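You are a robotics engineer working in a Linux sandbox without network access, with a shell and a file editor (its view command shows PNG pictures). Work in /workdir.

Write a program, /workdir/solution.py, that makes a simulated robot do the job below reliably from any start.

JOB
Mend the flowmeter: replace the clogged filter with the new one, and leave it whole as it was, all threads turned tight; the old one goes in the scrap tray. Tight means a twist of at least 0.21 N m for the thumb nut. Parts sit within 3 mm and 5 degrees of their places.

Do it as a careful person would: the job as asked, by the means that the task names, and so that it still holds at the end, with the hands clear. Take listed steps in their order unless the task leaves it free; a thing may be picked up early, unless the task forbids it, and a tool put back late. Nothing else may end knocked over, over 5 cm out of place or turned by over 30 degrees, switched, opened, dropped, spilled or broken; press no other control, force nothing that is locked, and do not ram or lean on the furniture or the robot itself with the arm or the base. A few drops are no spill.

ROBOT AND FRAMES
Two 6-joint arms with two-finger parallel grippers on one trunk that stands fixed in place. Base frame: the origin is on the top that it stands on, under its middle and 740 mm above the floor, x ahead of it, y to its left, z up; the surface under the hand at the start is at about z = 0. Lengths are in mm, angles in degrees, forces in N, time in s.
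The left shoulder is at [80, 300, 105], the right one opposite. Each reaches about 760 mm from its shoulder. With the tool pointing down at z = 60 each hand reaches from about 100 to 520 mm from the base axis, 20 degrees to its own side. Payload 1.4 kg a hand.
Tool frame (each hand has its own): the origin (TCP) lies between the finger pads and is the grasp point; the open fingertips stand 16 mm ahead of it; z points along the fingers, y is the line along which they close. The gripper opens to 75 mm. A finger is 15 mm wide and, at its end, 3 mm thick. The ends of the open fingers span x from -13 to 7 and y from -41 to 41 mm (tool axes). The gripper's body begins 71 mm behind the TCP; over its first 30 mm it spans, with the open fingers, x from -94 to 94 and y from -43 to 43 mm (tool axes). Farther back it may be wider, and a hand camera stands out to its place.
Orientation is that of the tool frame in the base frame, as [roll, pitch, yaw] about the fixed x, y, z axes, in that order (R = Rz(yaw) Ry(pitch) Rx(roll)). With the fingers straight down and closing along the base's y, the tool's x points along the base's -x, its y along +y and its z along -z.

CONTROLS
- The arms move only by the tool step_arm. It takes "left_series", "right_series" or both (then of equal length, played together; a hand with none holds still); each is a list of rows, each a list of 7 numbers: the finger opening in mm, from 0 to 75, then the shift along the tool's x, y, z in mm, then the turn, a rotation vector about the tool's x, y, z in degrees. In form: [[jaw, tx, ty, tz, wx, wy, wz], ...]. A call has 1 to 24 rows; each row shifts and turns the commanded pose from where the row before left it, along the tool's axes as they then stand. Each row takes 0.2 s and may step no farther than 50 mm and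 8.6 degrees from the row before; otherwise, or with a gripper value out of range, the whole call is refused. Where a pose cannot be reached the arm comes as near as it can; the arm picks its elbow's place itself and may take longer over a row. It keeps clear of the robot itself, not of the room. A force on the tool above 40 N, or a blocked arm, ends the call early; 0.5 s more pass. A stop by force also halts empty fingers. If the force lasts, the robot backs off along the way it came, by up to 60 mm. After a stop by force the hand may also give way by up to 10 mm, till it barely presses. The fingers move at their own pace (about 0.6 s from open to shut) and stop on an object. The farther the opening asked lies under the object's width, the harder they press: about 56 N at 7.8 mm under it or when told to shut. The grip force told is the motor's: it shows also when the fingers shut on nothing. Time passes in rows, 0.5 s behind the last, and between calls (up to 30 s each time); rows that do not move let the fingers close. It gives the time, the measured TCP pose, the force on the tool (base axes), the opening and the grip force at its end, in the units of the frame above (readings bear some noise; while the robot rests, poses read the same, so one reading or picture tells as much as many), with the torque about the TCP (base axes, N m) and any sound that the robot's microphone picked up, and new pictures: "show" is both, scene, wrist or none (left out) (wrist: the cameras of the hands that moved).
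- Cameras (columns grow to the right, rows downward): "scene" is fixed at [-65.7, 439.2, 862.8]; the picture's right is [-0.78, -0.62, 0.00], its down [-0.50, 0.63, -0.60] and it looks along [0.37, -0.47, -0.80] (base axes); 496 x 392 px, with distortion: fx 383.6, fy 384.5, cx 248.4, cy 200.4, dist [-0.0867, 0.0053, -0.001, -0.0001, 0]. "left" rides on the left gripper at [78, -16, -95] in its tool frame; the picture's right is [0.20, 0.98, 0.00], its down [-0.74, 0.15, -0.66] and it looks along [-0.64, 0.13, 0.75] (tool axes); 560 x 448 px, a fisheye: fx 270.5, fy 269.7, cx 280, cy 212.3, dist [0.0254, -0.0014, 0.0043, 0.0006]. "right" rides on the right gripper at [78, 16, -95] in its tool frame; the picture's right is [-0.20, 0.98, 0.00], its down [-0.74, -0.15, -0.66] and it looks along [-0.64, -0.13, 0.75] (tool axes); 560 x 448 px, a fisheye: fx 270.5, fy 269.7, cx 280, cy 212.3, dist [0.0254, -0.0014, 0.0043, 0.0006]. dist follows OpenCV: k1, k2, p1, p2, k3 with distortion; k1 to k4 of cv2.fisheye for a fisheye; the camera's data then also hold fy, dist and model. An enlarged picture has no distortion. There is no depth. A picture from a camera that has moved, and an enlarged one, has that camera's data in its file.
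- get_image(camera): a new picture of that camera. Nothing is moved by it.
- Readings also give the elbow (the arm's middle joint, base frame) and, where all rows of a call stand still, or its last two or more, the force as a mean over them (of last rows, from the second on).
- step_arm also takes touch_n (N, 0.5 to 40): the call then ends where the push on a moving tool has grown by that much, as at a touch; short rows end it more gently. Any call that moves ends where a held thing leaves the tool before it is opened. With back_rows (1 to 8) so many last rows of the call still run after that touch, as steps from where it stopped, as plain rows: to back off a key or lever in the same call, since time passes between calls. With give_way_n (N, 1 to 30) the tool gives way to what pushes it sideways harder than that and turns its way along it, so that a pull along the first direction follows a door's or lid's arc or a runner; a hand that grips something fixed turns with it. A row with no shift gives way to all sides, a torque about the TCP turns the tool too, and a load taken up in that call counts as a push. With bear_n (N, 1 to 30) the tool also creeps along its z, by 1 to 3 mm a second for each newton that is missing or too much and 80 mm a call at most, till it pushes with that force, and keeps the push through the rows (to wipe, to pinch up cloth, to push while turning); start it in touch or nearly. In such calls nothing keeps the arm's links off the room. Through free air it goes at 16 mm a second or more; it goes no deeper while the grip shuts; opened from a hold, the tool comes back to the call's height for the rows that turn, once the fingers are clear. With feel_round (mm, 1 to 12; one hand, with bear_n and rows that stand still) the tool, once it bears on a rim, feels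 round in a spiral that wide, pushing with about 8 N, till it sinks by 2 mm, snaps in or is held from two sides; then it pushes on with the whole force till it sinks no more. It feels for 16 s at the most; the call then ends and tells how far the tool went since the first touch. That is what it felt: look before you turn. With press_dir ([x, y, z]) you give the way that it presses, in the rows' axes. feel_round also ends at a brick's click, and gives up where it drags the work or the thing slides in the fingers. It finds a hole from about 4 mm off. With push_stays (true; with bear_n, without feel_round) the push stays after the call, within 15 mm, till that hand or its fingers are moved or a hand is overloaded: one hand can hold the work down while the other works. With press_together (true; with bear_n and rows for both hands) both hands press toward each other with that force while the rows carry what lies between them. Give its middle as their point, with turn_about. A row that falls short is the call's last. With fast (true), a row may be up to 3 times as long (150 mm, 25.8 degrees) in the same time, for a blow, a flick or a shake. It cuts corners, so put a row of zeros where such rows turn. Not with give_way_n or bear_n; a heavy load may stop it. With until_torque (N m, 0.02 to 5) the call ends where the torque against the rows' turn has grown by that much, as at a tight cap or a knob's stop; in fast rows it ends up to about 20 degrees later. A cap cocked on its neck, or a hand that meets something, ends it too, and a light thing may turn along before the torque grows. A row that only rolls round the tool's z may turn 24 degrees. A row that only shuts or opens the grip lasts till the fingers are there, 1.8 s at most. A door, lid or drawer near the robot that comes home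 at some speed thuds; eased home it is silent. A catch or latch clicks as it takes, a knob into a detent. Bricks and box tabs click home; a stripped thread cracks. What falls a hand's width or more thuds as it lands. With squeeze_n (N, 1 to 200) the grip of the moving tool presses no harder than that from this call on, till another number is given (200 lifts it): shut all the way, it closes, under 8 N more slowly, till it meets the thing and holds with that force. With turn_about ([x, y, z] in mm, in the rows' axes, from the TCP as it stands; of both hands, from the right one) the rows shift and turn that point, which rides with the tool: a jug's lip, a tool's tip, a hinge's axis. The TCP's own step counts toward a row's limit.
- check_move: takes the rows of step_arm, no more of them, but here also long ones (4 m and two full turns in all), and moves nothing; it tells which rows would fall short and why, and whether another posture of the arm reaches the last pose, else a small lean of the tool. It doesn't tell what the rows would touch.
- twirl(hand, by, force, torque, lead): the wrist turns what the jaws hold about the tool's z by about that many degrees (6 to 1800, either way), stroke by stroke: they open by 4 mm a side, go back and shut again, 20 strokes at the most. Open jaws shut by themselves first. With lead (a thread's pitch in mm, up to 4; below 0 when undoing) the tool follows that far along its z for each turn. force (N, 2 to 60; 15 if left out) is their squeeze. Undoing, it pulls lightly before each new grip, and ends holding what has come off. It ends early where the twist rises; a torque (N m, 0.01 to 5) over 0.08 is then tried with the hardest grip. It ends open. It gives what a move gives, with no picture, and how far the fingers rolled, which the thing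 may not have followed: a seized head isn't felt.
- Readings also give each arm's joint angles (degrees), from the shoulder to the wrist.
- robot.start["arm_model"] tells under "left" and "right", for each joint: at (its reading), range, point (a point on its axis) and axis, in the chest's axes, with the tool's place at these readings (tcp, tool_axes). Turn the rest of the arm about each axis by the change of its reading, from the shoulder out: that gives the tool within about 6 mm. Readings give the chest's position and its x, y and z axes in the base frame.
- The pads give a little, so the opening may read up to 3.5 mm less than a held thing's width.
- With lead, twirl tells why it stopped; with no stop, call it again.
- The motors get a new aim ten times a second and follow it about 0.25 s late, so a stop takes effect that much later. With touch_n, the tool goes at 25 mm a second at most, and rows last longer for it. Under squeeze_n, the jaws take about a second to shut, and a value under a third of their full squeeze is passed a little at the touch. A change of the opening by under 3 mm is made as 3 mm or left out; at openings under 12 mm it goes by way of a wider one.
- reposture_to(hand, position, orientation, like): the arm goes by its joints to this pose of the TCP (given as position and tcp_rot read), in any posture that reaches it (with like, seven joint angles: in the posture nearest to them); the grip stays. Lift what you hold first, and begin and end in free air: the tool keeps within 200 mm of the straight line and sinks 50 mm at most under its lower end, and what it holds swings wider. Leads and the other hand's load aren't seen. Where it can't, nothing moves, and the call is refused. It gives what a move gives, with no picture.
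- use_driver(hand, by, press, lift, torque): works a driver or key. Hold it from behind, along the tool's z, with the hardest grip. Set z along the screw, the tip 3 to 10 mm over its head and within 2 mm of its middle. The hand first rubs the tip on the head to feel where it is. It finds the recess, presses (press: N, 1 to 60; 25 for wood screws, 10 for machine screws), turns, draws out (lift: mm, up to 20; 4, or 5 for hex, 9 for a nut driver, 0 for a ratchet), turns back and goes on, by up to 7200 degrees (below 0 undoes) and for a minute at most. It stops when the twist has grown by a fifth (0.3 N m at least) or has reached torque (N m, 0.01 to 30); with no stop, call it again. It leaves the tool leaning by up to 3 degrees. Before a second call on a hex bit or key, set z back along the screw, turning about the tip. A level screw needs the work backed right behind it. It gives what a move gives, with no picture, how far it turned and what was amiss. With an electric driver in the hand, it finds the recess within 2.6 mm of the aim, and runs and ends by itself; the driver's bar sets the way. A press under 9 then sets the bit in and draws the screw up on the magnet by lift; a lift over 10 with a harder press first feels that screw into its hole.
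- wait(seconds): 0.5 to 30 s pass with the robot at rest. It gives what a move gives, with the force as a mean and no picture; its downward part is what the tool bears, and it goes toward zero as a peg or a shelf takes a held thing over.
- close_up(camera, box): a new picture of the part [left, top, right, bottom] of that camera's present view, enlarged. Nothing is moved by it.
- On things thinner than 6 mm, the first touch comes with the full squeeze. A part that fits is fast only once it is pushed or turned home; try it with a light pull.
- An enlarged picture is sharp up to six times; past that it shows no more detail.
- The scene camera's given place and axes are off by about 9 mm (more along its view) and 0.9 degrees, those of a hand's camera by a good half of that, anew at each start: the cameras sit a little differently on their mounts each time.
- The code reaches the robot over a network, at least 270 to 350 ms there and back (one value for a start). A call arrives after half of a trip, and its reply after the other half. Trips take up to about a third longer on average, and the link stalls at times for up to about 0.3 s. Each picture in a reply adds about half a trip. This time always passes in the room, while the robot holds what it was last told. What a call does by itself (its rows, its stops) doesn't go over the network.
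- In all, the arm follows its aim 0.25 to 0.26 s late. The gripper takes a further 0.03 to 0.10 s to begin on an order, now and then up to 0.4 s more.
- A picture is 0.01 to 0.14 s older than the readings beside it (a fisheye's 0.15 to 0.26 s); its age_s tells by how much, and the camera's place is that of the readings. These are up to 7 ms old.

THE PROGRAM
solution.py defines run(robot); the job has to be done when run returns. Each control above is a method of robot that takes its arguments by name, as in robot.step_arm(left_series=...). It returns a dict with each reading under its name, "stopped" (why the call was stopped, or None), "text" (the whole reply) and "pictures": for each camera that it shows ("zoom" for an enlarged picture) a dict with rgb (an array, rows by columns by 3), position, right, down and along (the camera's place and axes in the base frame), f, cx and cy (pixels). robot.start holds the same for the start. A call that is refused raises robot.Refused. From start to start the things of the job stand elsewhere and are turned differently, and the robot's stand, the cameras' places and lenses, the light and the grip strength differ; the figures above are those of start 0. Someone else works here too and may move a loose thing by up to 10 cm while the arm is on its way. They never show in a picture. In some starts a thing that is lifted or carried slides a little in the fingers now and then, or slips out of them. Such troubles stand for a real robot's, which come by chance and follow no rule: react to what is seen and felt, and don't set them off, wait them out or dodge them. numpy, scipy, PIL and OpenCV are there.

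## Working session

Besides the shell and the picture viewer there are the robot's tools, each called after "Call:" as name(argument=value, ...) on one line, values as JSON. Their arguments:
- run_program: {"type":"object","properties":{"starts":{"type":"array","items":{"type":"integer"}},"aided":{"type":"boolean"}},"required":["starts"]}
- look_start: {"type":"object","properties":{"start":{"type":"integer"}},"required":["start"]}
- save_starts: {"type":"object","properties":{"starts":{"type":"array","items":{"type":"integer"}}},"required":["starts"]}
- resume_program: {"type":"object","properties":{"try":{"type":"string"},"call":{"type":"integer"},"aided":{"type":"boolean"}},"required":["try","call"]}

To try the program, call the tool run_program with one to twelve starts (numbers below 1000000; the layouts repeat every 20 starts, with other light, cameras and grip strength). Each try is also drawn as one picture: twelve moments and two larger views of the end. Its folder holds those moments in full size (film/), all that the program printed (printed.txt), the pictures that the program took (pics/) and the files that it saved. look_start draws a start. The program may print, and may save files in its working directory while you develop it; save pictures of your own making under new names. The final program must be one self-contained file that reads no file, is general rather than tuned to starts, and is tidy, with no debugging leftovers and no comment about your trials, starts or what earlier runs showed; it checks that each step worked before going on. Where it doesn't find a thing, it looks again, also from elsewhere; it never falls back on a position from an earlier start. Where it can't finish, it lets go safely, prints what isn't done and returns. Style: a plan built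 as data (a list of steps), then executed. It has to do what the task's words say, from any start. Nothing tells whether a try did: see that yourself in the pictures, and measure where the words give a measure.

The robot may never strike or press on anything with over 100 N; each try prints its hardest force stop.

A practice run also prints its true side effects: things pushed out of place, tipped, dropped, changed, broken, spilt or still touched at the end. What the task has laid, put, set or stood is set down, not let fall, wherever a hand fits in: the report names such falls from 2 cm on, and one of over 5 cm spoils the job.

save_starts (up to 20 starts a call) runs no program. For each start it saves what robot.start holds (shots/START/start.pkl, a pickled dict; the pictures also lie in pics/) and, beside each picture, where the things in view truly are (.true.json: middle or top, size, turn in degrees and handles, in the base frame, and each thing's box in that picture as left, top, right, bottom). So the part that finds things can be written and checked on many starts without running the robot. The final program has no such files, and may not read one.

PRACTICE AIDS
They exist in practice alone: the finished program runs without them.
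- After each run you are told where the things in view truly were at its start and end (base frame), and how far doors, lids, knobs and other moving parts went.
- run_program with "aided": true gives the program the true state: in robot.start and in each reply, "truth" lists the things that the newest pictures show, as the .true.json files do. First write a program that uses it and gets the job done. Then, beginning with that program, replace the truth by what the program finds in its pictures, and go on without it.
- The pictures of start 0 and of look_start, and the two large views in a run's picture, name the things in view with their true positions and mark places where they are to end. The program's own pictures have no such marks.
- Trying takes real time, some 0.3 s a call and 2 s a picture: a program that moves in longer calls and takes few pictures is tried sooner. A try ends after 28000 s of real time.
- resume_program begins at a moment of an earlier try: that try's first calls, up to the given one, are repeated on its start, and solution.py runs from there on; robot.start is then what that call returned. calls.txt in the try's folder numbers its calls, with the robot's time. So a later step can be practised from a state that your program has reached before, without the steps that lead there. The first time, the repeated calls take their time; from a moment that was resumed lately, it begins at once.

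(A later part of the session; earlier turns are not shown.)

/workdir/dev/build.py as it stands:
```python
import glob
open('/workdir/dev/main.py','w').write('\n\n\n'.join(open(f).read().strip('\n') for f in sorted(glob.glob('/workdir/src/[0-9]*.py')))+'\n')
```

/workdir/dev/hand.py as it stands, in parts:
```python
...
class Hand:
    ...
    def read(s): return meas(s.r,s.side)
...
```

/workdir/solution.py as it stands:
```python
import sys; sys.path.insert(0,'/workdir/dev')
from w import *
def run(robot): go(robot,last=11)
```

View /workdir/view/a.png

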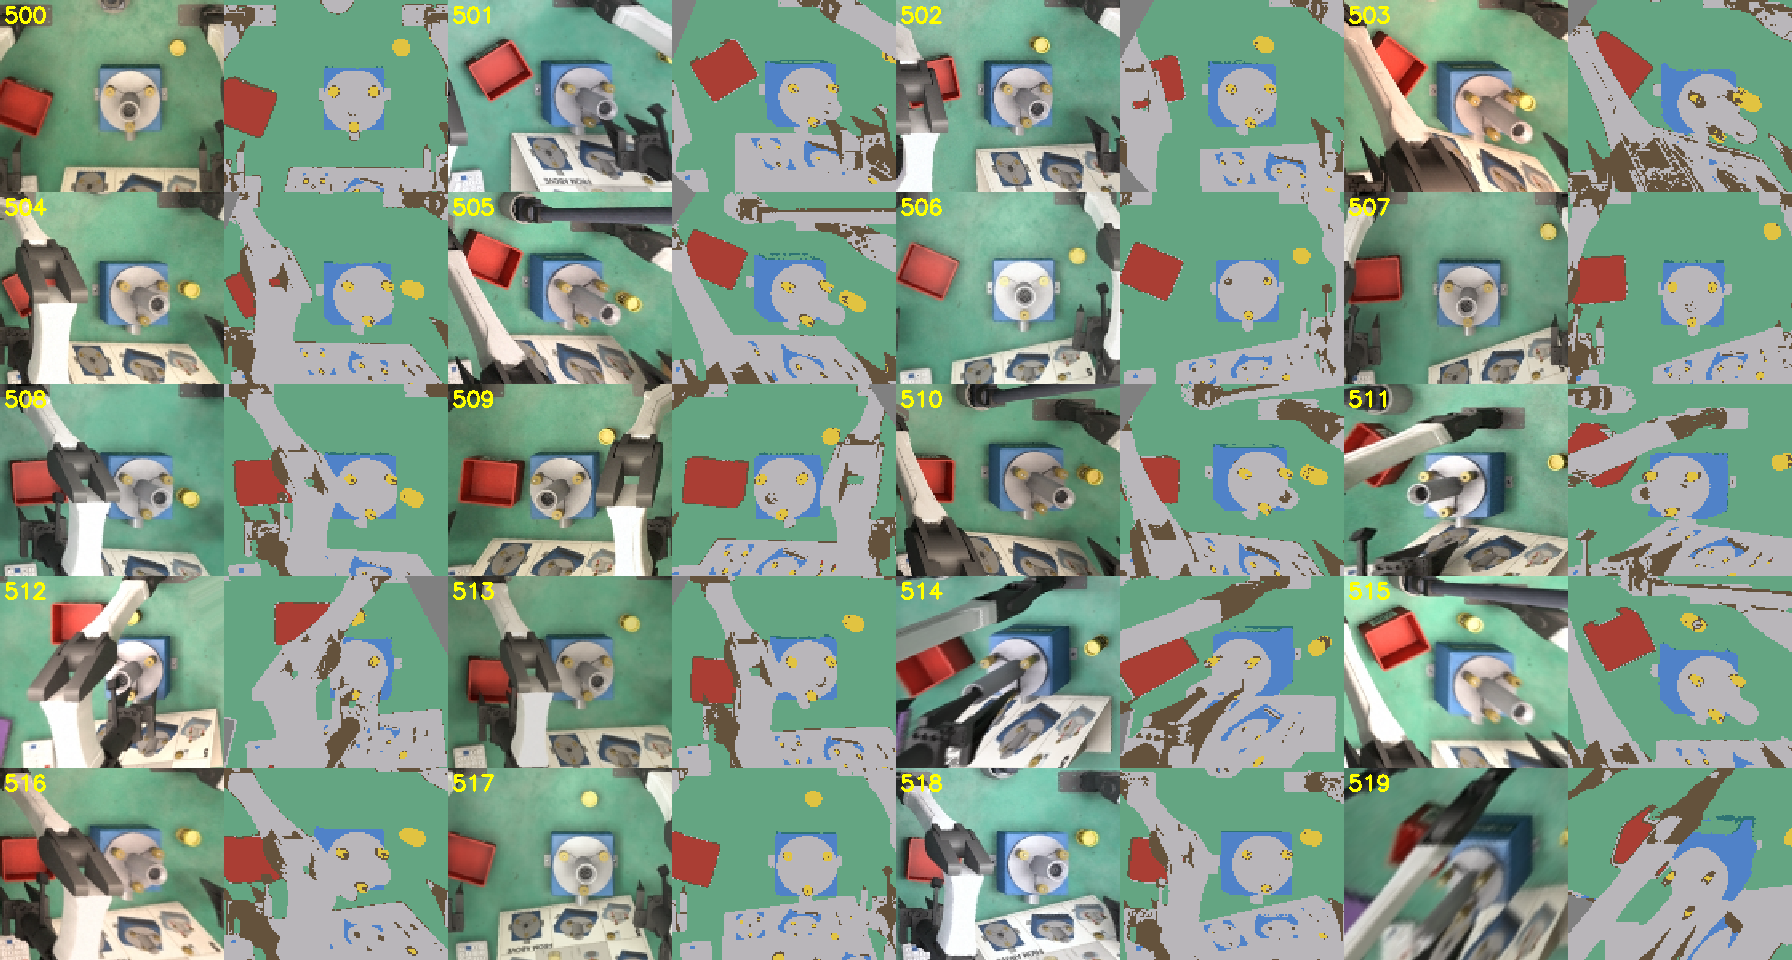

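```bash
cd /workdir && python3 dev/build.py && cp dev/main.py solution.py && cp dev/main.py dev/sol_049_standalone.py && wc -l solution.py && python3 -c "import ast;ast.parse(open('solution.py').read())" && ls; ls dev | head -100
```

```text
1751 solution.py
dev
pics
runs
shots
solution.py
src
src_025
src_032
src_034
src_040
src_043
src_045
src_046
src_old
start0
view
__pycache__
build.py
cal.pkl
dbg.py
dims.py
dims2.py
ed.py
f79.pkl
g.py
hand.py
holds.py
kin.py
lm.py
main.py
mock.py
models.py
mont.py
sol_040_standalone.py
sol_046_standalone.py
sol_049_standalone.py
sol_go.py
sol_inject.py
sol_inject2.py
sum.py
survey.py
t1.py
t10.py
t11.py
t12.py
t13.py
t14.py
t15.py
t16.py
t17.py
t2.py
t20.py
t21.py
t22.py
t23.py
t24.py
t25.py
t26.py
t27.py
t3.py
t30.py
t31.py
t32.py
t33.py
t34.py
t35.py
t36.py
t37.py
t38.py
t4.py
t40.py
t41.py
t42.py
t43.py
t44.py
t45.py
t46.py
t47.py
t48.py
t5.py
t50.py
t51.py
t52.py
t53.py
t54.py
t55.py
t56.py
t57.py
t58.py
t59.py
t6.py
t60.py
t7.py
t8.py
t9.py
tc8.pkl
v.py
vis.py
w.py
x.py
```

```bash
cd /workdir && sed -n 1,420p solution.py
```

```text
"""Replaces the clogged filter of the flowmeter.

Lengths are in mm and angles in degrees, except in twists, whose turns are in radians. Poses are
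4 x 4 matrices. The world frame stands on the table under the middle of the meter, with x toward
the outlet. Things are found by fitting the outlines of simple solids to the pictures; the same
fits calibrate each arm against the meter. plan(), at the end, lists the steps.
"""
import re
from contextlib import suppress
from dataclasses import dataclass, field, replace
from functools import cache
from itertools import product

import cv2
import numpy as np
from scipy.ndimage import binary_closing, distance_transform_edt, gaussian_filter1d, map_coordinates, maximum_filter
from scipy.spatial import ConvexHull
from scipy.spatial.transform import Rotation


class Failed(Exception):
    """A step could not be done."""


class OutOfReach(Failed):
    """Neither hand can do what is asked."""


class Lost(Failed):
    """The held part has left the fingers."""


# ---------------------------------------------------------------- geometry

def turn(vector):
    return cv2.Rodrigues(np.asarray(vector, float))[0]


def rx(angle):
    return turn([np.radians(angle), 0, 0])


def ry(angle):
    return turn([0, np.radians(angle), 0])


def rz(angle):
    return turn([0, 0, np.radians(angle)])


def frame(position=(0, 0, 0), axes=np.eye(3)):
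    pose = np.eye(4)
    pose[:3, :3], pose[:3, 3] = axes, position
    return pose


def inverse(pose):
    return frame(-pose[:3, :3].T @ pose[:3, 3], pose[:3, :3].T)


def apply(pose, points):
    return np.asarray(points, float) @ pose[:3, :3].T + pose[:3, 3]


def raised(pose, height):
    return frame([0, 0, height]) @ pose


def twist(vector):
    return frame(vector[:3], turn(vector[3:]))


def untwist(pose):
    return np.r_[pose[:3, 3], Rotation.from_matrix(pose[:3, :3]).as_rotvec()]


def length(vector):
    return np.linalg.norm(vector, axis=-1)


def unit(vector):
    return vector / np.maximum(length(vector), 1e-9)[..., None]


def bearing(vector):
    return np.degrees(np.arctan2(vector[1], vector[0]))


def polar(radius, angle):
    return radius * rz(angle)[:2, 0]


def wrapped(angle, period=360):
    return (angle + period / 2) % period - period / 2


def lean(pose):
    """The angle between a pose's z axis and the vertical."""
    return np.degrees(np.arccos(np.clip(pose[2, 2], -1, 1)))


def level(pose):
    """The pose stood upright."""
    return frame(pose[:3, 3], rz(bearing(pose[:, 0])))


def leaning(pose):
    """The turn that takes the pose stood upright to the pose."""
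    return pose[:3, :3] @ level(pose)[:3, :3].T


def spread(mm, degrees):
    """The information matrix of a twist that is known to these standard deviations."""
    return np.diag(np.r_[np.broadcast_to(mm, 3), np.radians(np.broadcast_to(degrees, 3))] ** -2.0)


def line(start, end, step=10):
    """Poses along the straight way from one pose to another, the first left out."""
    shift, swing = end[:3, 3] - start[:3, 3], untwist(inverse(start) @ end)[3:]
    count = int(max(length(shift) / step, np.degrees(length(swing)) / 8)) + 1
    return [frame(start[:3, 3] + shift * s, start[:3, :3] @ turn(swing * s)) for s in np.arange(1, count + 1) / count]


def reach_pose(tips, heading, tilt, slope=np.eye(3)):
    """The tool with its fingertips at a point, tilted toward a heading from square onto a slope."""
    axes = slope @ rz(heading) @ ry(180 - tilt)
    return frame(np.asarray(tips, float) - axes @ FINGERTIPS, axes)


# ---------------------------------------------------------------- the arms' build

FINGERTIPS = np.array([1.5, 0, 16])
HAND_CAMERA = np.array([78, 0, -95])
FOOT = {"left": np.array([60, 300, 105.0]), "right": np.array([60, -300, 105.0])}
JOINT_LOW = np.array([-148, -88, 40, -88, -88, -118.0])
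JOINT_HIGH = np.array([148, 118, 175, 88, 88, 118.0])
UPPER_ARM, FOREARM = 264, np.array([-60, 0, 245])
SHOULDER, WRIST, HAND = 20, 74, np.array([44, 0, 166.3])


def forward(joints):
    """The tool's pose, from the foot of the arm."""
    axes = rz(joints[0])
    position = axes[:, 0] * SHOULDER
    for angle, link in zip(joints[1:4], ([0, 0, UPPER_ARM], FOREARM, [0, 0, WRIST])):
        axes = axes @ ry(angle)
        position = position + axes @ link
    axes = axes @ rx(joints[4]) @ rz(joints[5])
    return frame(position + axes @ HAND, axes)


def backward(pose):
    """The joint angles for a tool pose from the foot of the arm, or None if it is too far."""
    wrist = apply(pose, -HAND)
    swing = bearing(wrist)
    axes = rz(-swing) @ pose[:3, :3]
    yaw = np.degrees(np.arcsin(np.clip(-axes[1, 2], -1, 1)))
    pitch = np.degrees(np.arctan2(axes[0, 2], axes[2, 2])) % 360
    roll = bearing((ry(pitch) @ rx(yaw)).T @ axes[:, 0])
    x, _, z = rz(-swing) @ wrist - ry(pitch)[:, 2] * WRIST - [SHOULDER, 0, 0]
    forearm = length(FOREARM)
    cosine = (x * x + z * z - UPPER_ARM ** 2 - forearm ** 2) / (2 * UPPER_ARM * forearm)
    if abs(cosine) > 1:
        return None
    bend = np.arccos(cosine)
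    shoulder = bearing([z, x]) - bearing([UPPER_ARM + forearm * cosine, forearm * np.sin(bend)])
    elbow = np.degrees(bend) + bearing([FOREARM[2], -FOREARM[0]])
    return np.array([swing, shoulder, elbow, pitch - shoulder - elbow, yaw, roll])


# ---------------------------------------------------------------- pictures and solids

GREEN, BLUE, METAL, BRASS, YELLOW, TEAL, BLACK, RED, DIRT, UNKNOWN = range(10)
PAINTS = np.array([[100, 165, 130], [80, 130, 200], [185, 182, 186], [185, 155, 70], [225, 195, 65],
                   [45, 115, 115], [52, 52, 50], [170, 62, 52], [100, 82, 60], [128, 128, 128]], float)
HUES = np.array([GREEN, BLUE, METAL, YELLOW, YELLOW, TEAL, DIRT, RED, DIRT, UNKNOWN])  # what each paint passes for
DARK = (BLACK, DIRT)
SHADED = 16  # added to the paint of a wall that is darker than the top beside it


def tint(rgb):
    """Red and blue against green, and brightness, on a log scale."""
    log = np.log(rgb + 14.0)
    return np.stack([log[..., 0] - log[..., 1], log[..., 2] - log[..., 1], log.mean(-1)], -1)


class Picture:
    def __init__(self, data):
        self.rgb = np.asarray(data["rgb"], np.float32)
        self.size = np.array(self.rgb.shape[1::-1])
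        self.focal = np.array([data["f"], data.get("fy", data["f"])])
        self.middle = np.array([data["cx"], data["cy"]]) - 0.5
        self.fisheye = data.get("model") == "fisheye"
        self.dist = np.asarray(data.get("dist", np.zeros(5)), float)
        u, _, v = np.linalg.svd(np.array([data["right"], data["down"], data["along"]]).T)
        self.pose = frame(data["position"], u @ v)

    def project(self, points):
        """The pixels of points in the camera's frame."""
        k = self.dist
        if self.fisheye:
            radius = np.maximum(length(points[..., :2]), 1e-9)
            angle = np.arctan2(radius, points[..., 2])
            bent = angle * np.polyval(np.r_[k[3::-1], 1], np.minimum(angle ** 2, 2))
            plane = points[..., :2] * (bent / radius)[..., None]
        else:
            plane = points[..., :2] / np.maximum(points[..., 2:], 1e-3)
            square = np.minimum((plane ** 2).sum(-1, keepdims=True), 2)
            skew = k[[3, 2]]
            plane = plane * (np.polyval([k[4], k[1], k[0], 1], square) + 2 * (plane @ skew)[..., None]) + square * skew
        return plane * self.focal + self.middle

    def rays(self, pixels):
        """The directions of pixels in the camera's frame."""
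        guess = (np.asarray(pixels, float) - self.middle) / self.focal
        for _ in range(6):
            angle = np.maximum(length(guess), 1e-9)[..., None]
            sides = [guess * np.sin(angle) / angle, np.cos(angle)] if self.fisheye else [guess, np.ones_like(angle)]
            rays = np.concatenate(sides, -1)
            guess = guess + 0.9 * np.clip((pixels - self.project(rays)) / self.focal, -0.3, 0.3)
        return unit(rays)

    def shows(self, pixels, border=3):
        inside = ((pixels > border) & (pixels < self.size - 1 - border)).all(-1)
        return inside & (length((pixels - self.middle) / self.focal) < 1.04) if self.fisheye else inside

    def colours(self, pixels, blur=0):
        """The colours at a two-dimensional array of pixels."""
        rgb = cv2.GaussianBlur(self.rgb, (0, 0), blur) if blur else self.rgb
        return cv2.remap(rgb, pixels.astype(np.float32), None, cv2.INTER_LINEAR, borderMode=cv2.BORDER_REPLICATE)

    def pattern(self, points):
        """The sharpest change of brightness that is typical of rows of points in the camera's frame."""
        light = tint(self.colours(self.project(points)))[..., 2]
        return np.percentile(abs(light[:, 2:] - light[:, :-2]).max(1), 65)

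    def hues(self, points):
        """The hue that shows at each of a two-dimensional array of points in the camera's frame."""
        pixels = self.project(points)
        red, blue, light = np.moveaxis(tint(self.colours(pixels)), -1, 0)
        hue, colour, bright = np.degrees(np.arctan2(blue, red)) % 360, np.hypot(red, blue), light > 4.3
        grey = colour < np.where(bright & (red < 0), 0.14, 0.22)
        rules = [(~self.shows(pixels) | (points[..., 2] < 0.3 * length(points)), UNKNOWN),
                 (grey & bright, METAL), (grey, DIRT), (((hue < 20) | (hue > 328)) & (colour > 0.4), RED),
                 (hue < 95, UNKNOWN), (hue < 165, BLUE), ((hue < 192) & (colour > 0.5), TEAL), (hue < 250, GREEN),
                 ((hue < 296) & bright & (colour > 0.3), YELLOW)]
        return np.select(*zip(*rules), DIRT)


@dataclass
class Round:
    """An upright cylinder."""
    radius: float
    bottom: float
    top: float
    paint: int
    at: np.ndarray = field(default_factory=lambda: np.zeros(2))
    edges: bool = True
    shaded: bool = False

    @property
    def corners(self):
        return np.array([[*(self.at + polar(radius, angle)), z] for radius in (self.radius / 3, self.radius)
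                         for angle in range(0, 360, 30) for z in (self.bottom, self.top)])

    def moved(self, pose):
        x, y, z = apply(pose, [*self.at, 0])
        return replace(self, at=np.array([x, y]), bottom=self.bottom + z, top=self.top + z)

    def distance(self, points):
        beyond = np.stack([length(points[..., :2] - self.at) - self.radius, points[..., 2] - self.top])
        return np.where((beyond > 0).all(0), np.hypot(*beyond), beyond.max(0))

    def hit(self, eye, rays):
        """How far each ray goes to the surface, and whether it meets a wall there."""
        off = eye[:2] - self.at
        a, b = (rays[:, :2] ** 2).sum(1) + 1e-12, rays[:, :2] @ off
        square = b * b - a * (off @ off - self.radius ** 2)
        root = np.sqrt(np.maximum(square, 0))
        ends = (np.array([[self.bottom], [self.top]]) - eye[2]) / np.where(abs(rays[:, 2]) < 1e-9, 1e-9, rays[:, 2])
        wall, cap = (-b - root) / a, ends.min(0)
        enter, leave = np.maximum(wall, cap), np.minimum((root - b) / a, ends.max(0))
        return np.where((square > 0) & (enter < leave) & (enter > 0), enter, np.inf), wall > cap

    def outline(self, eye, spacing):
        """Points on the edges that face the eye, each with the edge's direction."""
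        angles = np.linspace(0, 2 * np.pi, int(np.clip(2 * np.pi * self.radius / spacing, 12, 240)), endpoint=False)
        out = np.c_[np.cos(angles), np.sin(angles)]
        off, rows = eye[:2] - self.at, []
        for z, open_end in ((self.bottom, eye[2] < self.bottom), (self.top, eye[2] > self.top)):
            rim = np.c_[self.at + self.radius * out, np.full(len(out), z), -out[:, 1], out[:, 0], 0 * angles]
            rows.extend(rim[(out @ off > self.radius) | open_end])
        if length(off) > self.radius:
            side = np.degrees(np.arccos(self.radius / length(off)))
            for angle in (bearing(off) - side, bearing(off) + side):
                foot = self.at + polar(self.radius, angle)
                rows.extend([*foot, z, 0, 0, 1] for z in np.arange(self.bottom + spacing / 2, self.top, spacing))
        return np.reshape(rows, (-1, 6))


class Block:
    """The convex hull of some corners."""

    def __init__(self, corners, paint, edges=True, shaded=False):
        self.corners, self.paint, self.edges, self.shaded = np.array(corners, float), paint, edges, shaded
        hull = ConvexHull(self.corners)
        self.faces, self.walls = hull.equations, hull.equations[:, 2] < 0.9
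        self.links = np.array([(i, j, *np.delete(hull.simplices[i], k))
                               for i, around in enumerate(hull.neighbors) for k, j in enumerate(around) if i < j])

    def moved(self, pose):
        return Block(apply(pose, self.corners), self.paint, self.edges, self.shaded)

    def distance(self, points):
        return (points @ self.faces[:, :3].T + self.faces[:, 3]).max(-1)

    def hit(self, eye, rays):
        slope = rays @ self.faces[:, :3].T
        depth = -(self.faces @ np.r_[eye, 1]) / np.where(abs(slope) < 1e-9, 1e-9, slope)
        entries = np.where(slope <= -1e-9, depth, -np.inf)
        enter, leave = entries.max(1), np.where(slope > -1e-9, depth, np.inf).min(1)
        return np.where((enter < leave) & (enter > 0), enter, np.inf), self.walls[entries.argmax(1)]

    def outline(self, eye, spacing):
        facing, rows = (self.faces @ np.r_[eye, 1] > 0) * (1 + (self.walls & self.shaded)), []
        for _, _, i, j in self.links[facing[self.links[:, 0]] != facing[self.links[:, 1]]]:
            edge = self.corners[j] - self.corners[i]
            steps = np.arange(spacing / 2, length(edge), spacing)
            rows.extend(np.c_[self.corners[i] + np.outer(steps, unit(edge)), np.tile(unit(edge), (len(steps), 1))])
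        return np.reshape(rows, (-1, 6))


def cast(bodies, rays):
    """The depth and the paint that each ray meets among (solids, pose in the camera) pairs."""
    depth, paint = np.full(len(rays), np.inf), np.full(len(rays), GREEN)
    for solids, pose in bodies:
        eye, local = inverse(pose)[:3, 3], rays @ pose[:3, :3]
        for solid in solids:
            reach, wall = solid.hit(eye, local)
            nearer = reach < depth
            depth[nearer], paint[nearer] = reach[nearer], solid.paint + SHADED * (wall[nearer] & solid.shaded)
    return depth, paint


# ---------------------------------------------------------------- fitting outlines

class Outline:
    """The places where a body at a pose should show a change of colour in a picture."""

    def __init__(self, picture, solids, pose, others):
        eye = inverse(pose)[:3, 3]
        spacing = 5 * max(length(eye), 60) / picture.focal[0]
        edges = [(solid.outline(eye, spacing), solid.paint % SHADED) for solid in solids if solid.edges]
        rows = np.vstack([np.c_[edge, np.full(len(edge), paint)] for edge, paint in edges])
        seen = apply(pose, rows[:, :3])
        rows = rows[picture.shows(picture.project(seen), 5) & (seen[:, 2] > 5)]
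        points, own = rows[:, :3], rows[:, 6]
        pixels = picture.project(apply(pose, points))
        along = unit(picture.project(apply(pose, points + 0.05 * rows[:, 3:6])) - pixels)
        normals = along[:, ::-1] * [-1, 1]
        probes = pixels + np.array([-2.5, -0.4, 0, 0.4, 2.5])[:, None, None] * normals
        depth, paint = (a.reshape(5, -1) for a in cast([(solids, pose)] + others, picture.rays(probes.reshape(-1, 2))))
        keep = (depth[2] > length(apply(pose, points)) - 2.5) & (paint != UNKNOWN).all(0) & (paint[1] != paint[3])
        keep &= (paint[[1, 3]] % SHADED == own).any(0)
        for far, near, other in (paint[[0, 1, 3]], paint[[4, 3, 1]]):
            keep &= (far == near) | ((near == other + SHADED) & (far == BLUE))
        self.picture, self.pose = picture, pose
        self.points, self.pixels, self.normals = points[keep], pixels[keep], normals[keep]
        self.before, self.after = paint[1][keep], paint[3][keep]

    def score(self, change):
        """How well the changes of tint in each row fit the edge of that row."""
        before, after = self.before % SHADED, self.after % SHADED
        wanted = tint(PAINTS[after]) - tint(PAINTS[before])
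        wanted[:, 2] *= np.isin(before, DARK) | np.isin(after, DARK)
        wanted[:, 2] += 0.45 * (before == after) * np.sign(self.before - self.after)
        match = (change * wanted[:, None]).sum(-1) / (wanted ** 2).sum(-1)[:, None]
        stray = length((change - match[..., None] * wanted[:, None])[..., :2]) / length(wanted)[:, None]
        return np.clip(match - 0.3 * stray, -0.15, 1) + 0.5 * np.tanh(length(change) / 0.3)

    def errors(self, reach):
        """How many pixels off each edge is seen, and whether it is seen at all."""
        offsets = np.arange(-reach - 4, reach + 4.01, 0.5)
        pixels = self.pixels[:, None] + offsets[:, None] * self.normals[:, None]
        along = (self.normals[:, ::-1] * [1, -1])[:, None]
        colours = np.mean([self.picture.colours(pixels + k * along) for k in (-1.5, -0.5, 0.5, 1.5)], 0)
        score = self.score(7.5 * gaussian_filter1d(tint(colours), 2.4, axis=1, order=1, mode="nearest"))
        score *= self.picture.shows(pixels, 1)
        score = score * ((score >= np.roll(score, 1, 1)) & (score >= np.roll(score, -1, 1)) & (abs(offsets) <= reach))
        best = np.argmax(score * np.exp(-(offsets / reach) ** 2), 1)
        rows = np.arange(len(best))
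        window = colours[rows[:, None], np.clip(best[:, None] + np.arange(-6, 7), 0, len(offsets) - 1)]
        first = window[:, :3].mean(1, keepdims=True)
        step = window[:, -3:].mean(1, keepdims=True) - first
        ramp = ((window - first) * step).sum(-1) / ((step ** 2).sum(-1) + 1e-6)
        return offsets[best] + 0.5 * (0.5 - np.clip(ramp[:, 2:-2], -0.2, 1.2)).sum(1), score[rows, best] > 0.25

    def best_shift(self, reach):
        """The pose, shifted across the picture and in depth, that puts most of the outline on fitting edges."""
        steps = np.mgrid[-1:1:29j, -1:1:29j, -0.5:0.5:3j].reshape(3, -1).T
        steps, middle, blur = steps[length(steps) <= 1], self.pixels.mean(0), 1 + reach / 25
        shifts, scales = reach * steps[:, :2], 1 + reach * steps[:, 2:] / self.picture.focal[0]
        pixels, across = middle + shifts + scales * (self.pixels - middle)[:, None], 1.3 * blur * self.normals[:, None]
        change = tint(self.picture.colours(pixels + across, blur)) - tint(self.picture.colours(pixels - across, blur))
        votes = (np.clip(self.score(1.25 * change) - 0.2, 0, 0.9) * self.picture.shows(pixels, 1)).sum(0)
        best = np.argmax(votes * (1 - 0.25 * length(steps) ** 2))
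        rays = self.picture.rays(np.array([middle, middle + shifts[best]]))
        centre = apply(self.pose, self.points.mean(0))
        return frame(axes=turn(np.cross(*rays))) @ frame(centre / scales[best] - centre) @ self.pose

    def slopes(self):
        """How each edge moves across itself with a twist of the body."""
        steps = np.diag([1e-2] * 3 + [1e-4] * 3)
        moved = [self.picture.project(apply(self.pose @ twist(step), self.points)) for step in steps]
        return ((np.array(moved) - self.pixels) * self.normals).sum(-1).T / steps.diagonal()


@dataclass
class Fit:
    pose: np.ndarray
```

Call:
run_program(starts=[324,325,326,327,328,329,330,331,332,333,334,335])

```text
start 324: the program ran to its end; ended at 1630 s after 885 calls; force stops 0; side effects: none; picture: runs/050_start324/film.png
truly, at the start (base frame, mm): new filter middle [354.0, 286.0, 14.0], turned 35.0 degrees; flow straightener middle [360.0, 100.0, 91.0], turned -90.0 degrees; inlet nozzle middle [377.0, 100.0, 93.0], turned -90.0 degrees; thumb nut middle [428.0, 100.0, 70.0], turned -90.0 degrees; thumb nut middle [326.0, 159.0, 70.0], turned -90.0 degrees; thumb nut middle [326.0, 41.0, 70.0], turned -90.0 degrees; scrap top [342.0, -217.0, 4.0], turned -62.0 degrees; scrap tray middle [342.0, -217.0, 20.0], turned -62.0 degrees; notebook middle [640.0, -430.0, 7.0], turned -104.0 degrees; leaflet middle [628.0, 79.0, 133.0], turned -91.0 degrees; calculator middle [690.0, -240.0, 10.0], turned -84.0 degrees; carton middle [680.0, 570.0, 40.0], turned -85.0 degrees
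truly, at the end (base frame, mm): flow straightener middle [360.0, 101.0, 91.0], turned -89.0 degrees; inlet nozzle middle [376.0, 101.0, 93.0], turned -90.0 degrees; thumb nut middle [428.0, 100.0, 70.0], turned -159.0 degrees; thumb nut middle [326.0, 159.0, 70.0], turned 43.0 degrees; thumb nut middle [326.0, 41.0, 70.0], turned 46.0 degrees; clogged filter middle [344.0, -218.0, 18.0], turned -126.0 degrees; scrap top [342.0, -217.0, 4.0], turned -62.0 degrees; scrap tray middle [342.0, -217.0, 20.0], turned -62.0 degrees
The flowmeter is mended.

start 325: the program ran to its end; ended at 1662 s after 966 calls; force stops 0; side effects: none; picture: runs/050_start325/film.png
truly, at the start (base frame, mm): new filter middle [320.0, 380.0, 14.0], turned -163.0 degrees; flow straightener middle [260.0, 150.0, 91.0], turned -90.0 degrees; inlet nozzle middle [277.0, 150.0, 93.0], turned -90.0 degrees; thumb nut middle [328.0, 150.0, 70.0], turned -90.0 degrees; thumb nut middle [226.0, 209.0, 70.0], turned -90.0 degrees; thumb nut middle [226.0, 91.0, 70.0], turned -90.0 degrees; scrap top [168.0, -100.0, 4.0], turned -113.0 degrees; notebook middle [540.0, -380.0, 7.0], turned -104.0 degrees; leaflet middle [536.0, 126.0, 133.0], turned -92.0 degrees; calculator middle [590.0, -190.0, 10.0], turned -84.0 degrees; scrap tray middle [168.0, -100.0, 20.0], turned -113.0 degrees; carton middle [580.0, 620.0, 40.0], turned -85.0 degrees
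truly, at the end (base frame, mm): flow straightener middle [260.0, 151.0, 91.0], turned -89.0 degrees; inlet nozzle middle [277.0, 150.0, 93.0], turned -90.0 degrees; thumb nut middle [328.0, 150.0, 70.0], turned -18.0 degrees; thumb nut middle [226.0, 209.0, 70.0], turned -136.0 degrees; thumb nut middle [226.0, 91.0, 70.0], turned 176.0 degrees; clogged filter middle [167.0, -100.0, 18.0], turned -128.0 degrees; scrap top [168.0, -100.0, 4.0], turned -113.0 degrees; notebook middle [540.0, -380.0, 7.0], turned -104.0 degrees; scrap tray middle [168.0, -100.0, 20.0], turned -113.0 degrees; carton middle [580.0, 620.0, 40.0], turned -85.0 degrees
The flowmeter is mended.

start 326: the program ran to its end; ended at 1832 s after 956 calls; force stops 0; side effects: none; picture: runs/050_start326/film.png
truly, at the start (base frame, mm): new filter middle [257.0, 270.0, 14.0], turned -72.0 degrees; inlet nozzle middle [377.0, 100.0, 93.0], turned -90.0 degrees; thumb nut middle [428.0, 100.0, 70.0], turned -90.0 degrees; thumb nut middle [326.0, 159.0, 70.0], turned -90.0 degrees; thumb nut middle [326.0, 41.0, 70.0], turned -90.0 degrees; scrap top [301.0, -199.0, 4.0], turned -113.0 degrees; scrap tray middle [301.0, -199.0, 20.0], turned -113.0 degrees; notebook middle [640.0, -430.0, 7.0], turned -104.0 degrees; leaflet middle [648.0, 98.0, 133.0], turned -79.0 degrees; calculator middle [690.0, -240.0, 10.0], turned -84.0 degrees; carton middle [680.0, 570.0, 40.0], turned -85.0 degrees
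truly, at the end (base frame, mm): flow straightener middle [361.0, 100.0, 91.0], turned -90.0 degrees; inlet nozzle middle [378.0, 100.0, 93.0], turned -90.0 degrees; thumb nut middle [428.0, 100.0, 70.0], turned -151.0 degrees; thumb nut middle [326.0, 159.0, 70.0], turned 55.0 degrees; thumb nut middle [326.0, 41.0, 70.0], turned -162.0 degrees; clogged filter middle [304.0, -201.0, 18.0], turned -121.0 degrees; scrap top [301.0, -199.0, 4.0], turned -113.0 degrees; scrap tray middle [301.0, -199.0, 20.0], turned -113.0 degrees
The flowmeter is mended.

start 327: the program ran to its end; ended at 1864 s after 999 calls; force stops 0; side effects: none; picture: runs/050_start327/film.png
truly, at the start (base frame, mm): new filter middle [173.0, 243.0, 14.0], turned -163.0 degrees; flow straightener middle [360.0, 0.0, 91.0], turned -90.0 degrees; inlet nozzle middle [377.0, 0.0, 93.0], turned -90.0 degrees; thumb nut middle [428.0, 0.0, 70.0], turned -90.0 degrees; thumb nut middle [326.0, 59.0, 70.0], turned -90.0 degrees; thumb nut middle [326.0, -59.0, 70.0], turned -90.0 degrees; scrap top [322.0, -293.0, 4.0], turned -85.0 degrees; scrap tray middle [322.0, -293.0, 20.0], turned -85.0 degrees; leaflet middle [630.0, 101.0, 133.0], turned -72.0 degrees; calculator middle [690.0, -340.0, 10.0], turned -84.0 degrees; carton middle [680.0, 470.0, 40.0], turned -85.0 degrees; notebook middle [640.0, -530.0, 7.0], turned -104.0 degrees
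truly, at the end (base frame, mm): flow straightener middle [360.0, 0.0, 91.0], turned -88.0 degrees; inlet nozzle middle [377.0, 0.0, 93.0], turned -90.0 degrees; thumb nut middle [428.0, 0.0, 70.0], turned -147.0 degrees; thumb nut middle [326.0, 59.0, 70.0], turned -62.0 degrees; thumb nut middle [326.0, -59.0, 70.0], turned -9.0 degrees; clogged filter middle [321.0, -295.0, 18.0], turned -135.0 degrees; scrap top [322.0, -293.0, 4.0], turned -85.0 degrees; scrap tray middle [322.0, -293.0, 20.0], turned -85.0 degrees
The flowmeter is mended.

start 328: the program ran to its end; ended at 1767 s after 920 calls; force stops 0; side effects: none; picture: runs/050_start328/film.png
truly, at the start (base frame, mm): new filter middle [402.0, 216.0, 14.0], turned 87.0 degrees; flow straightener middle [360.0, 50.0, 91.0], turned -90.0 degrees; inlet nozzle middle [377.0, 50.0, 93.0], turned -90.0 degrees; thumb nut middle [428.0, 50.0, 70.0], turned -90.0 degrees; thumb nut middle [326.0, 109.0, 70.0], turned -90.0 degrees; thumb nut middle [326.0, -9.0, 70.0], turned -90.0 degrees; scrap top [350.0, -247.0, 4.0], turned -86.0 degrees; scrap tray middle [350.0, -247.0, 20.0], turned -86.0 degrees; calculator middle [690.0, -290.0, 10.0], turned -84.0 degrees; notebook middle [640.0, -480.0, 7.0], turned -104.0 degrees; carton middle [680.0, 520.0, 40.0], turned -85.0 degrees; leaflet middle [667.0, 30.0, 133.0], turned -93.0 degrees
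truly, at the end (base frame, mm): flow straightener middle [360.0, 50.0, 91.0], turned -90.0 degrees; inlet nozzle middle [377.0, 50.0, 93.0], turned -90.0 degrees; thumb nut middle [428.0, 50.0, 70.0], turned -84.0 degrees; thumb nut middle [326.0, 109.0, 70.0], turned 87.0 degrees; thumb nut middle [326.0, -9.0, 70.0], turned -63.0 degrees; clogged filter middle [345.0, -248.0, 18.0], turned -129.0 degrees; scrap top [350.0, -247.0, 4.0], turned -86.0 degrees; scrap tray middle [350.0, -247.0, 20.0], turned -86.0 degrees
The flowmeter is mended.

start 329: the program ran to its end; ended at 1759 s after 943 calls; force stops 0; side effects: none; picture: runs/050_start329/film.png
truly, at the start (base frame, mm): new filter middle [215.0, 125.0, 14.0], turned 53.0 degrees; flow straightener middle [360.0, 0.0, 91.0], turned -90.0 degrees; inlet nozzle middle [377.0, 0.0, 93.0], turned -90.0 degrees; thumb nut middle [428.0, 0.0, 70.0], turned -90.0 degrees; thumb nut middle [326.0, 59.0, 70.0], turned -90.0 degrees; thumb nut middle [326.0, -59.0, 70.0], turned -90.0 degrees; scrap top [347.0, -224.0, 4.0], turned -97.0 degrees; scrap tray middle [347.0, -224.0, 20.0], turned -97.0 degrees; calculator middle [690.0, -340.0, 10.0], turned -84.0 degrees; carton middle [680.0, 470.0, 40.0], turned -85.0 degrees; leaflet middle [642.0, -33.0, 133.0], turned -93.0 degrees; notebook middle [640.0, -530.0, 7.0], turned -104.0 degrees
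truly, at the end (base frame, mm): new filter middle [360.0, 0.0, 64.0], turned 27.0 degrees; flow straightener middle [360.0, 0.0, 91.0], turned -90.0 degrees; inlet nozzle middle [377.0, 0.0, 93.0], turned -90.0 degrees; thumb nut middle [428.0, 0.0, 70.0], turned 28.0 degrees; thumb nut middle [326.0, 59.0, 70.0], turned -12.0 degrees; thumb nut middle [326.0, -59.0, 70.0], turned 62.0 degrees; clogged filter middle [346.0, -226.0, 18.0], turned -122.0 degrees; scrap top [347.0, -224.0, 4.0], turned -97.0 degrees; scrap tray middle [347.0, -224.0, 20.0], turned -97.0 degrees
Trouble: the flow straightener is not in its place
The flowmeter is mended.

start 330: the program ran to its end; ended at 2019 s after 1133 calls; force stops 0; side effects: none; picture: runs/050_start330/film.png
truly, at the start (base frame, mm): new filter middle [264.0, 364.0, 14.0], turned 163.0 degrees; flow straightener middle [260.0, 150.0, 91.0], turned -90.0 degrees; inlet nozzle middle [277.0, 150.0, 93.0], turned -90.0 degrees; thumb nut middle [328.0, 150.0, 70.0], turned -90.0 degrees; thumb nut middle [226.0, 209.0, 70.0], turned -90.0 degrees; thumb nut middle [226.0, 91.0, 70.0], turned -90.0 degrees; scrap top [265.0, -160.0, 4.0], turned -92.0 degrees; notebook middle [540.0, -380.0, 7.0], turned -104.0 degrees; scrap tray middle [265.0, -160.0, 20.0], turned -92.0 degrees; leaflet middle [561.0, 113.0, 133.0], turned -96.0 degrees; calculator middle [590.0, -190.0, 10.0], turned -84.0 degrees; carton middle [580.0, 620.0, 40.0], turned -85.0 degrees
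truly, at the end (base frame, mm): flow straightener middle [260.0, 150.0, 91.0], turned -89.0 degrees; inlet nozzle middle [276.0, 150.0, 93.0], turned -90.0 degrees; thumb nut middle [328.0, 150.0, 70.0], turned -145.0 degrees; thumb nut middle [226.0, 209.0, 70.0], turned -51.0 degrees; thumb nut middle [226.0, 91.0, 70.0], turned 166.0 degrees; clogged filter middle [267.0, -162.0, 18.0], turned -122.0 degrees; scrap top [265.0, -160.0, 4.0], turned -92.0 degrees; scrap tray middle [265.0, -160.0, 20.0], turned -92.0 degrees; notebook middle [540.0, -380.0, 7.0], turned -104.0 degrees; carton middle [580.0, 620.0, 40.0], turned -85.0 degrees
The flowmeter is mended.

start 331: the program ran to its end; ended at 1693 s after 980 calls; force stops 0; side effects: none; picture: runs/050_start331/film.png
truly, at the start (base frame, mm): new filter middle [194.0, 522.0, 14.0], turned 78.0 degrees; flow straightener middle [259.0, 250.0, 91.0], turned -89.0 degrees; inlet nozzle middle [276.0, 250.0, 93.0], turned -90.0 degrees; thumb nut middle [328.0, 250.0, 70.0], turned -90.0 degrees; thumb nut middle [226.0, 309.0, 70.0], turned -90.0 degrees; thumb nut middle [226.0, 191.0, 70.0], turned -90.0 degrees; scrap top [171.0, -30.0, 4.0], turned -126.0 degrees; leaflet middle [505.0, 349.0, 133.0], turned -98.0 degrees; notebook middle [540.0, -280.0, 7.0], turned -104.0 degrees; calculator middle [590.0, -90.0, 10.0], turned -84.0 degrees; scrap tray middle [171.0, -30.0, 20.0], turned -126.0 degrees
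truly, at the end (base frame, mm): flow straightener middle [260.0, 250.0, 91.0], turned -90.0 degrees; inlet nozzle middle [276.0, 249.0, 93.0], turned -90.0 degrees; thumb nut middle [226.0, 309.0, 70.0], turned 109.0 degrees; thumb nut middle [226.0, 191.0, 70.0], turned -13.0 degrees; clogged filter middle [171.0, -31.0, 18.0], turned -147.0 degrees; scrap top [171.0, -30.0, 4.0], turned -126.0 degrees; leaflet middle [505.0, 349.0, 133.0], turned -98.0 degrees
The flowmeter is mended.

start 332: the program ran to its end; ended at 1606 s after 920 calls; force stops 0; side effects: none; picture: runs/050_start332/film.png
truly, at the start (base frame, mm): new filter middle [203.0, 227.0, 14.0], turned 29.0 degrees; flow straightener middle [360.0, 250.0, 91.0], turned -90.0 degrees; inlet nozzle middle [377.0, 250.0, 93.0], turned -90.0 degrees; thumb nut middle [428.0, 250.0, 70.0], turned -90.0 degrees; thumb nut middle [326.0, 309.0, 70.0], turned -90.0 degrees; thumb nut middle [326.0, 191.0, 70.0], turned -90.0 degrees; scrap top [223.0, 60.0, 4.0], turned -91.0 degrees; leaflet middle [625.0, 300.0, 133.0], turned -84.0 degrees; notebook middle [640.0, -280.0, 7.0], turned -104.0 degrees; scrap tray middle [223.0, 60.0, 20.0], turned -91.0 degrees; calculator middle [690.0, -90.0, 10.0], turned -84.0 degrees
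truly, at the end (base frame, mm): flow straightener middle [360.0, 249.0, 91.0], turned -89.0 degrees; inlet nozzle middle [377.0, 249.0, 93.0], turned -90.0 degrees; thumb nut middle [428.0, 250.0, 70.0], turned 81.0 degrees; thumb nut middle [326.0, 309.0, 70.0], turned -85.0 degrees; thumb nut middle [326.0, 191.0, 70.0], turned -153.0 degrees; clogged filter middle [221.0, 61.0, 18.0], turned -138.0 degrees; scrap top [223.0, 60.0, 4.0], turned -91.0 degrees
The flowmeter is mended.

start 333: the program ran to its end; ended at 2069 s after 1077 calls; force stops 0; side effects: none; picture: runs/050_start333/film.png
truly, at the start (base frame, mm): new filter middle [229.0, 167.0, 14.0], turned 123.0 degrees; flow straightener middle [360.0, 0.0, 91.0], turned -90.0 degrees; inlet nozzle middle [377.0, 0.0, 93.0], turned -90.0 degrees; thumb nut middle [428.0, 0.0, 70.0], turned -90.0 degrees; thumb nut middle [326.0, 59.0, 70.0], turned -90.0 degrees; thumb nut middle [326.0, -59.0, 70.0], turned -90.0 degrees; scrap top [398.0, -270.0, 4.0], turned -94.0 degrees; scrap tray middle [398.0, -270.0, 20.0], turned -94.0 degrees; calculator middle [690.0, -340.0, 10.0], turned -84.0 degrees; carton middle [680.0, 470.0, 40.0], turned -85.0 degrees; leaflet middle [667.0, 78.0, 133.0], turned -88.0 degrees; notebook middle [640.0, -530.0, 7.0], turned -104.0 degrees
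truly, at the end (base frame, mm): inlet nozzle middle [378.0, 0.0, 93.0], turned -90.0 degrees; thumb nut middle [428.0, 0.0, 70.0], turned 150.0 degrees; thumb nut middle [326.0, 59.0, 70.0], turned -28.0 degrees; thumb nut middle [326.0, -59.0, 70.0], turned -169.0 degrees; clogged filter middle [397.0, -271.0, 18.0], turned -129.0 degrees; scrap top [398.0, -270.0, 4.0], turned -94.0 degrees; scrap tray middle [398.0, -270.0, 20.0], turned -94.0 degrees
The flowmeter is mended.

start 334: the program ran to its end; ended at 2776 s after 1689 calls; force stops 0; side effects: none; picture: runs/050_start334/film.png
truly, at the start (base frame, mm): new filter middle [269.0, 446.0, 14.0], turned -163.0 degrees; flow straightener middle [310.0, 250.0, 91.0], turned -90.0 degrees; inlet nozzle middle [327.0, 249.0, 93.0], turned -91.0 degrees; thumb nut middle [378.0, 250.0, 70.0], turned -90.0 degrees; thumb nut middle [276.0, 309.0, 70.0], turned -90.0 degrees; thumb nut middle [276.0, 191.0, 70.0], turned -90.0 degrees; scrap top [330.0, -69.0, 4.0], turned -59.0 degrees; notebook middle [590.0, -280.0, 7.0], turned -104.0 degrees; leaflet middle [544.0, 270.0, 133.0], turned -91.0 degrees; scrap tray middle [330.0, -69.0, 20.0], turned -59.0 degrees; calculator middle [640.0, -90.0, 10.0], turned -84.0 degrees
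truly, at the end (base frame, mm): new filter middle [269.0, 446.0, 14.0], turned -163.0 degrees; flow straightener middle [310.0, 249.0, 91.0], turned -86.0 degrees; inlet nozzle middle [327.0, 250.0, 93.0], turned -90.0 degrees; thumb nut middle [378.0, 250.0, 70.0], turned 103.0 degrees; thumb nut middle [276.0, 309.0, 70.0], turned -152.0 degrees; thumb nut middle [276.0, 191.0, 70.0], turned 60.0 degrees; scrap top [330.0, -69.0, 4.0], turned -59.0 degrees; leaflet middle [544.0, 270.0, 133.0], turned -91.0 degrees
Trouble: the new filter is not to be seen
Trouble: the new filter is not to be seen
Trouble: the new filter is not to be seen
Trouble: the new filter is not to be seen
Trouble: the new filter is not to be seen
Trouble: the new filter is not to be seen
Trouble: the new filter is not to be seen
The flowmeter is mended.

start 335: the program ran to its end; ended at 1697 s after 1037 calls; force stops 0; side effects: none; picture: runs/050_start335/film.png
truly, at the start (base frame, mm): new filter middle [143.0, 200.0, 14.0], turned 146.0 degrees; flow straightener middle [310.0, 200.0, 91.0], turned -90.0 degrees; inlet nozzle middle [327.0, 200.0, 93.0], turned -90.0 degrees; thumb nut middle [378.0, 200.0, 70.0], turned -90.0 degrees; thumb nut middle [276.0, 259.0, 70.0], turned -90.0 degrees; thumb nut middle [276.0, 141.0, 70.0], turned -90.0 degrees; scrap top [192.0, -45.0, 4.0], turned -63.0 degrees; leaflet middle [626.0, 315.0, 133.0], turned -88.0 degrees; notebook middle [590.0, -330.0, 7.0], turned -104.0 degrees; calculator middle [640.0, -140.0, 10.0], turned -84.0 degrees; scrap tray middle [192.0, -45.0, 20.0], turned -63.0 degrees; carton middle [630.0, 670.0, 40.0], turned -85.0 degrees
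truly, at the end (base frame, mm): flow straightener middle [309.0, 199.0, 91.0], turned -91.0 degrees; inlet nozzle middle [326.0, 199.0, 93.0], turned -90.0 degrees; thumb nut middle [378.0, 200.0, 70.0], turned 104.0 degrees; thumb nut middle [276.0, 259.0, 70.0], turned 61.0 degrees; thumb nut middle [276.0, 141.0, 70.0], turned -152.0 degrees; clogged filter middle [192.0, -44.0, 18.0], turned -139.0 degrees; scrap top [192.0, -45.0, 4.0], turned -63.0 degrees
The flowmeter is mended.
```

```bash
cd /workdir && ls runs | tail -15 && ls runs/050_start334 runs/050_start334/film && cat runs/050_start334/printed.txt && ls runs/050_start334/pics | wc -l
```

```text
048_start216
048_start221
048_start222
050_start324
050_start325
050_start326
050_start327
050_start328
050_start329
050_start330
050_start331
050_start332
050_start333
050_start334
050_start335
runs/050_start334:
calls.txt
film
film.png
pics
printed.txt
solution.py

runs/050_start334/film:
00_0s.png
01_298s.png
02_522s.png
03_785s.png
04_1315s.png
05_1459s.png
06_1522s.png
07_1712s.png
08_1897s.png
09_2119s.png
10_2478s.png
11_2776s.png
Trouble: the new filter is not to be seen
Trouble: the new filter is not to be seen
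Trouble: the new filter is not to be seen
Trouble: the new filter is not to be seen
Trouble: the new filter is not to be seen
Trouble: the new filter is not to be seen
Trouble: the new filter is not to be seen
The flowmeter is mended.
1232
```

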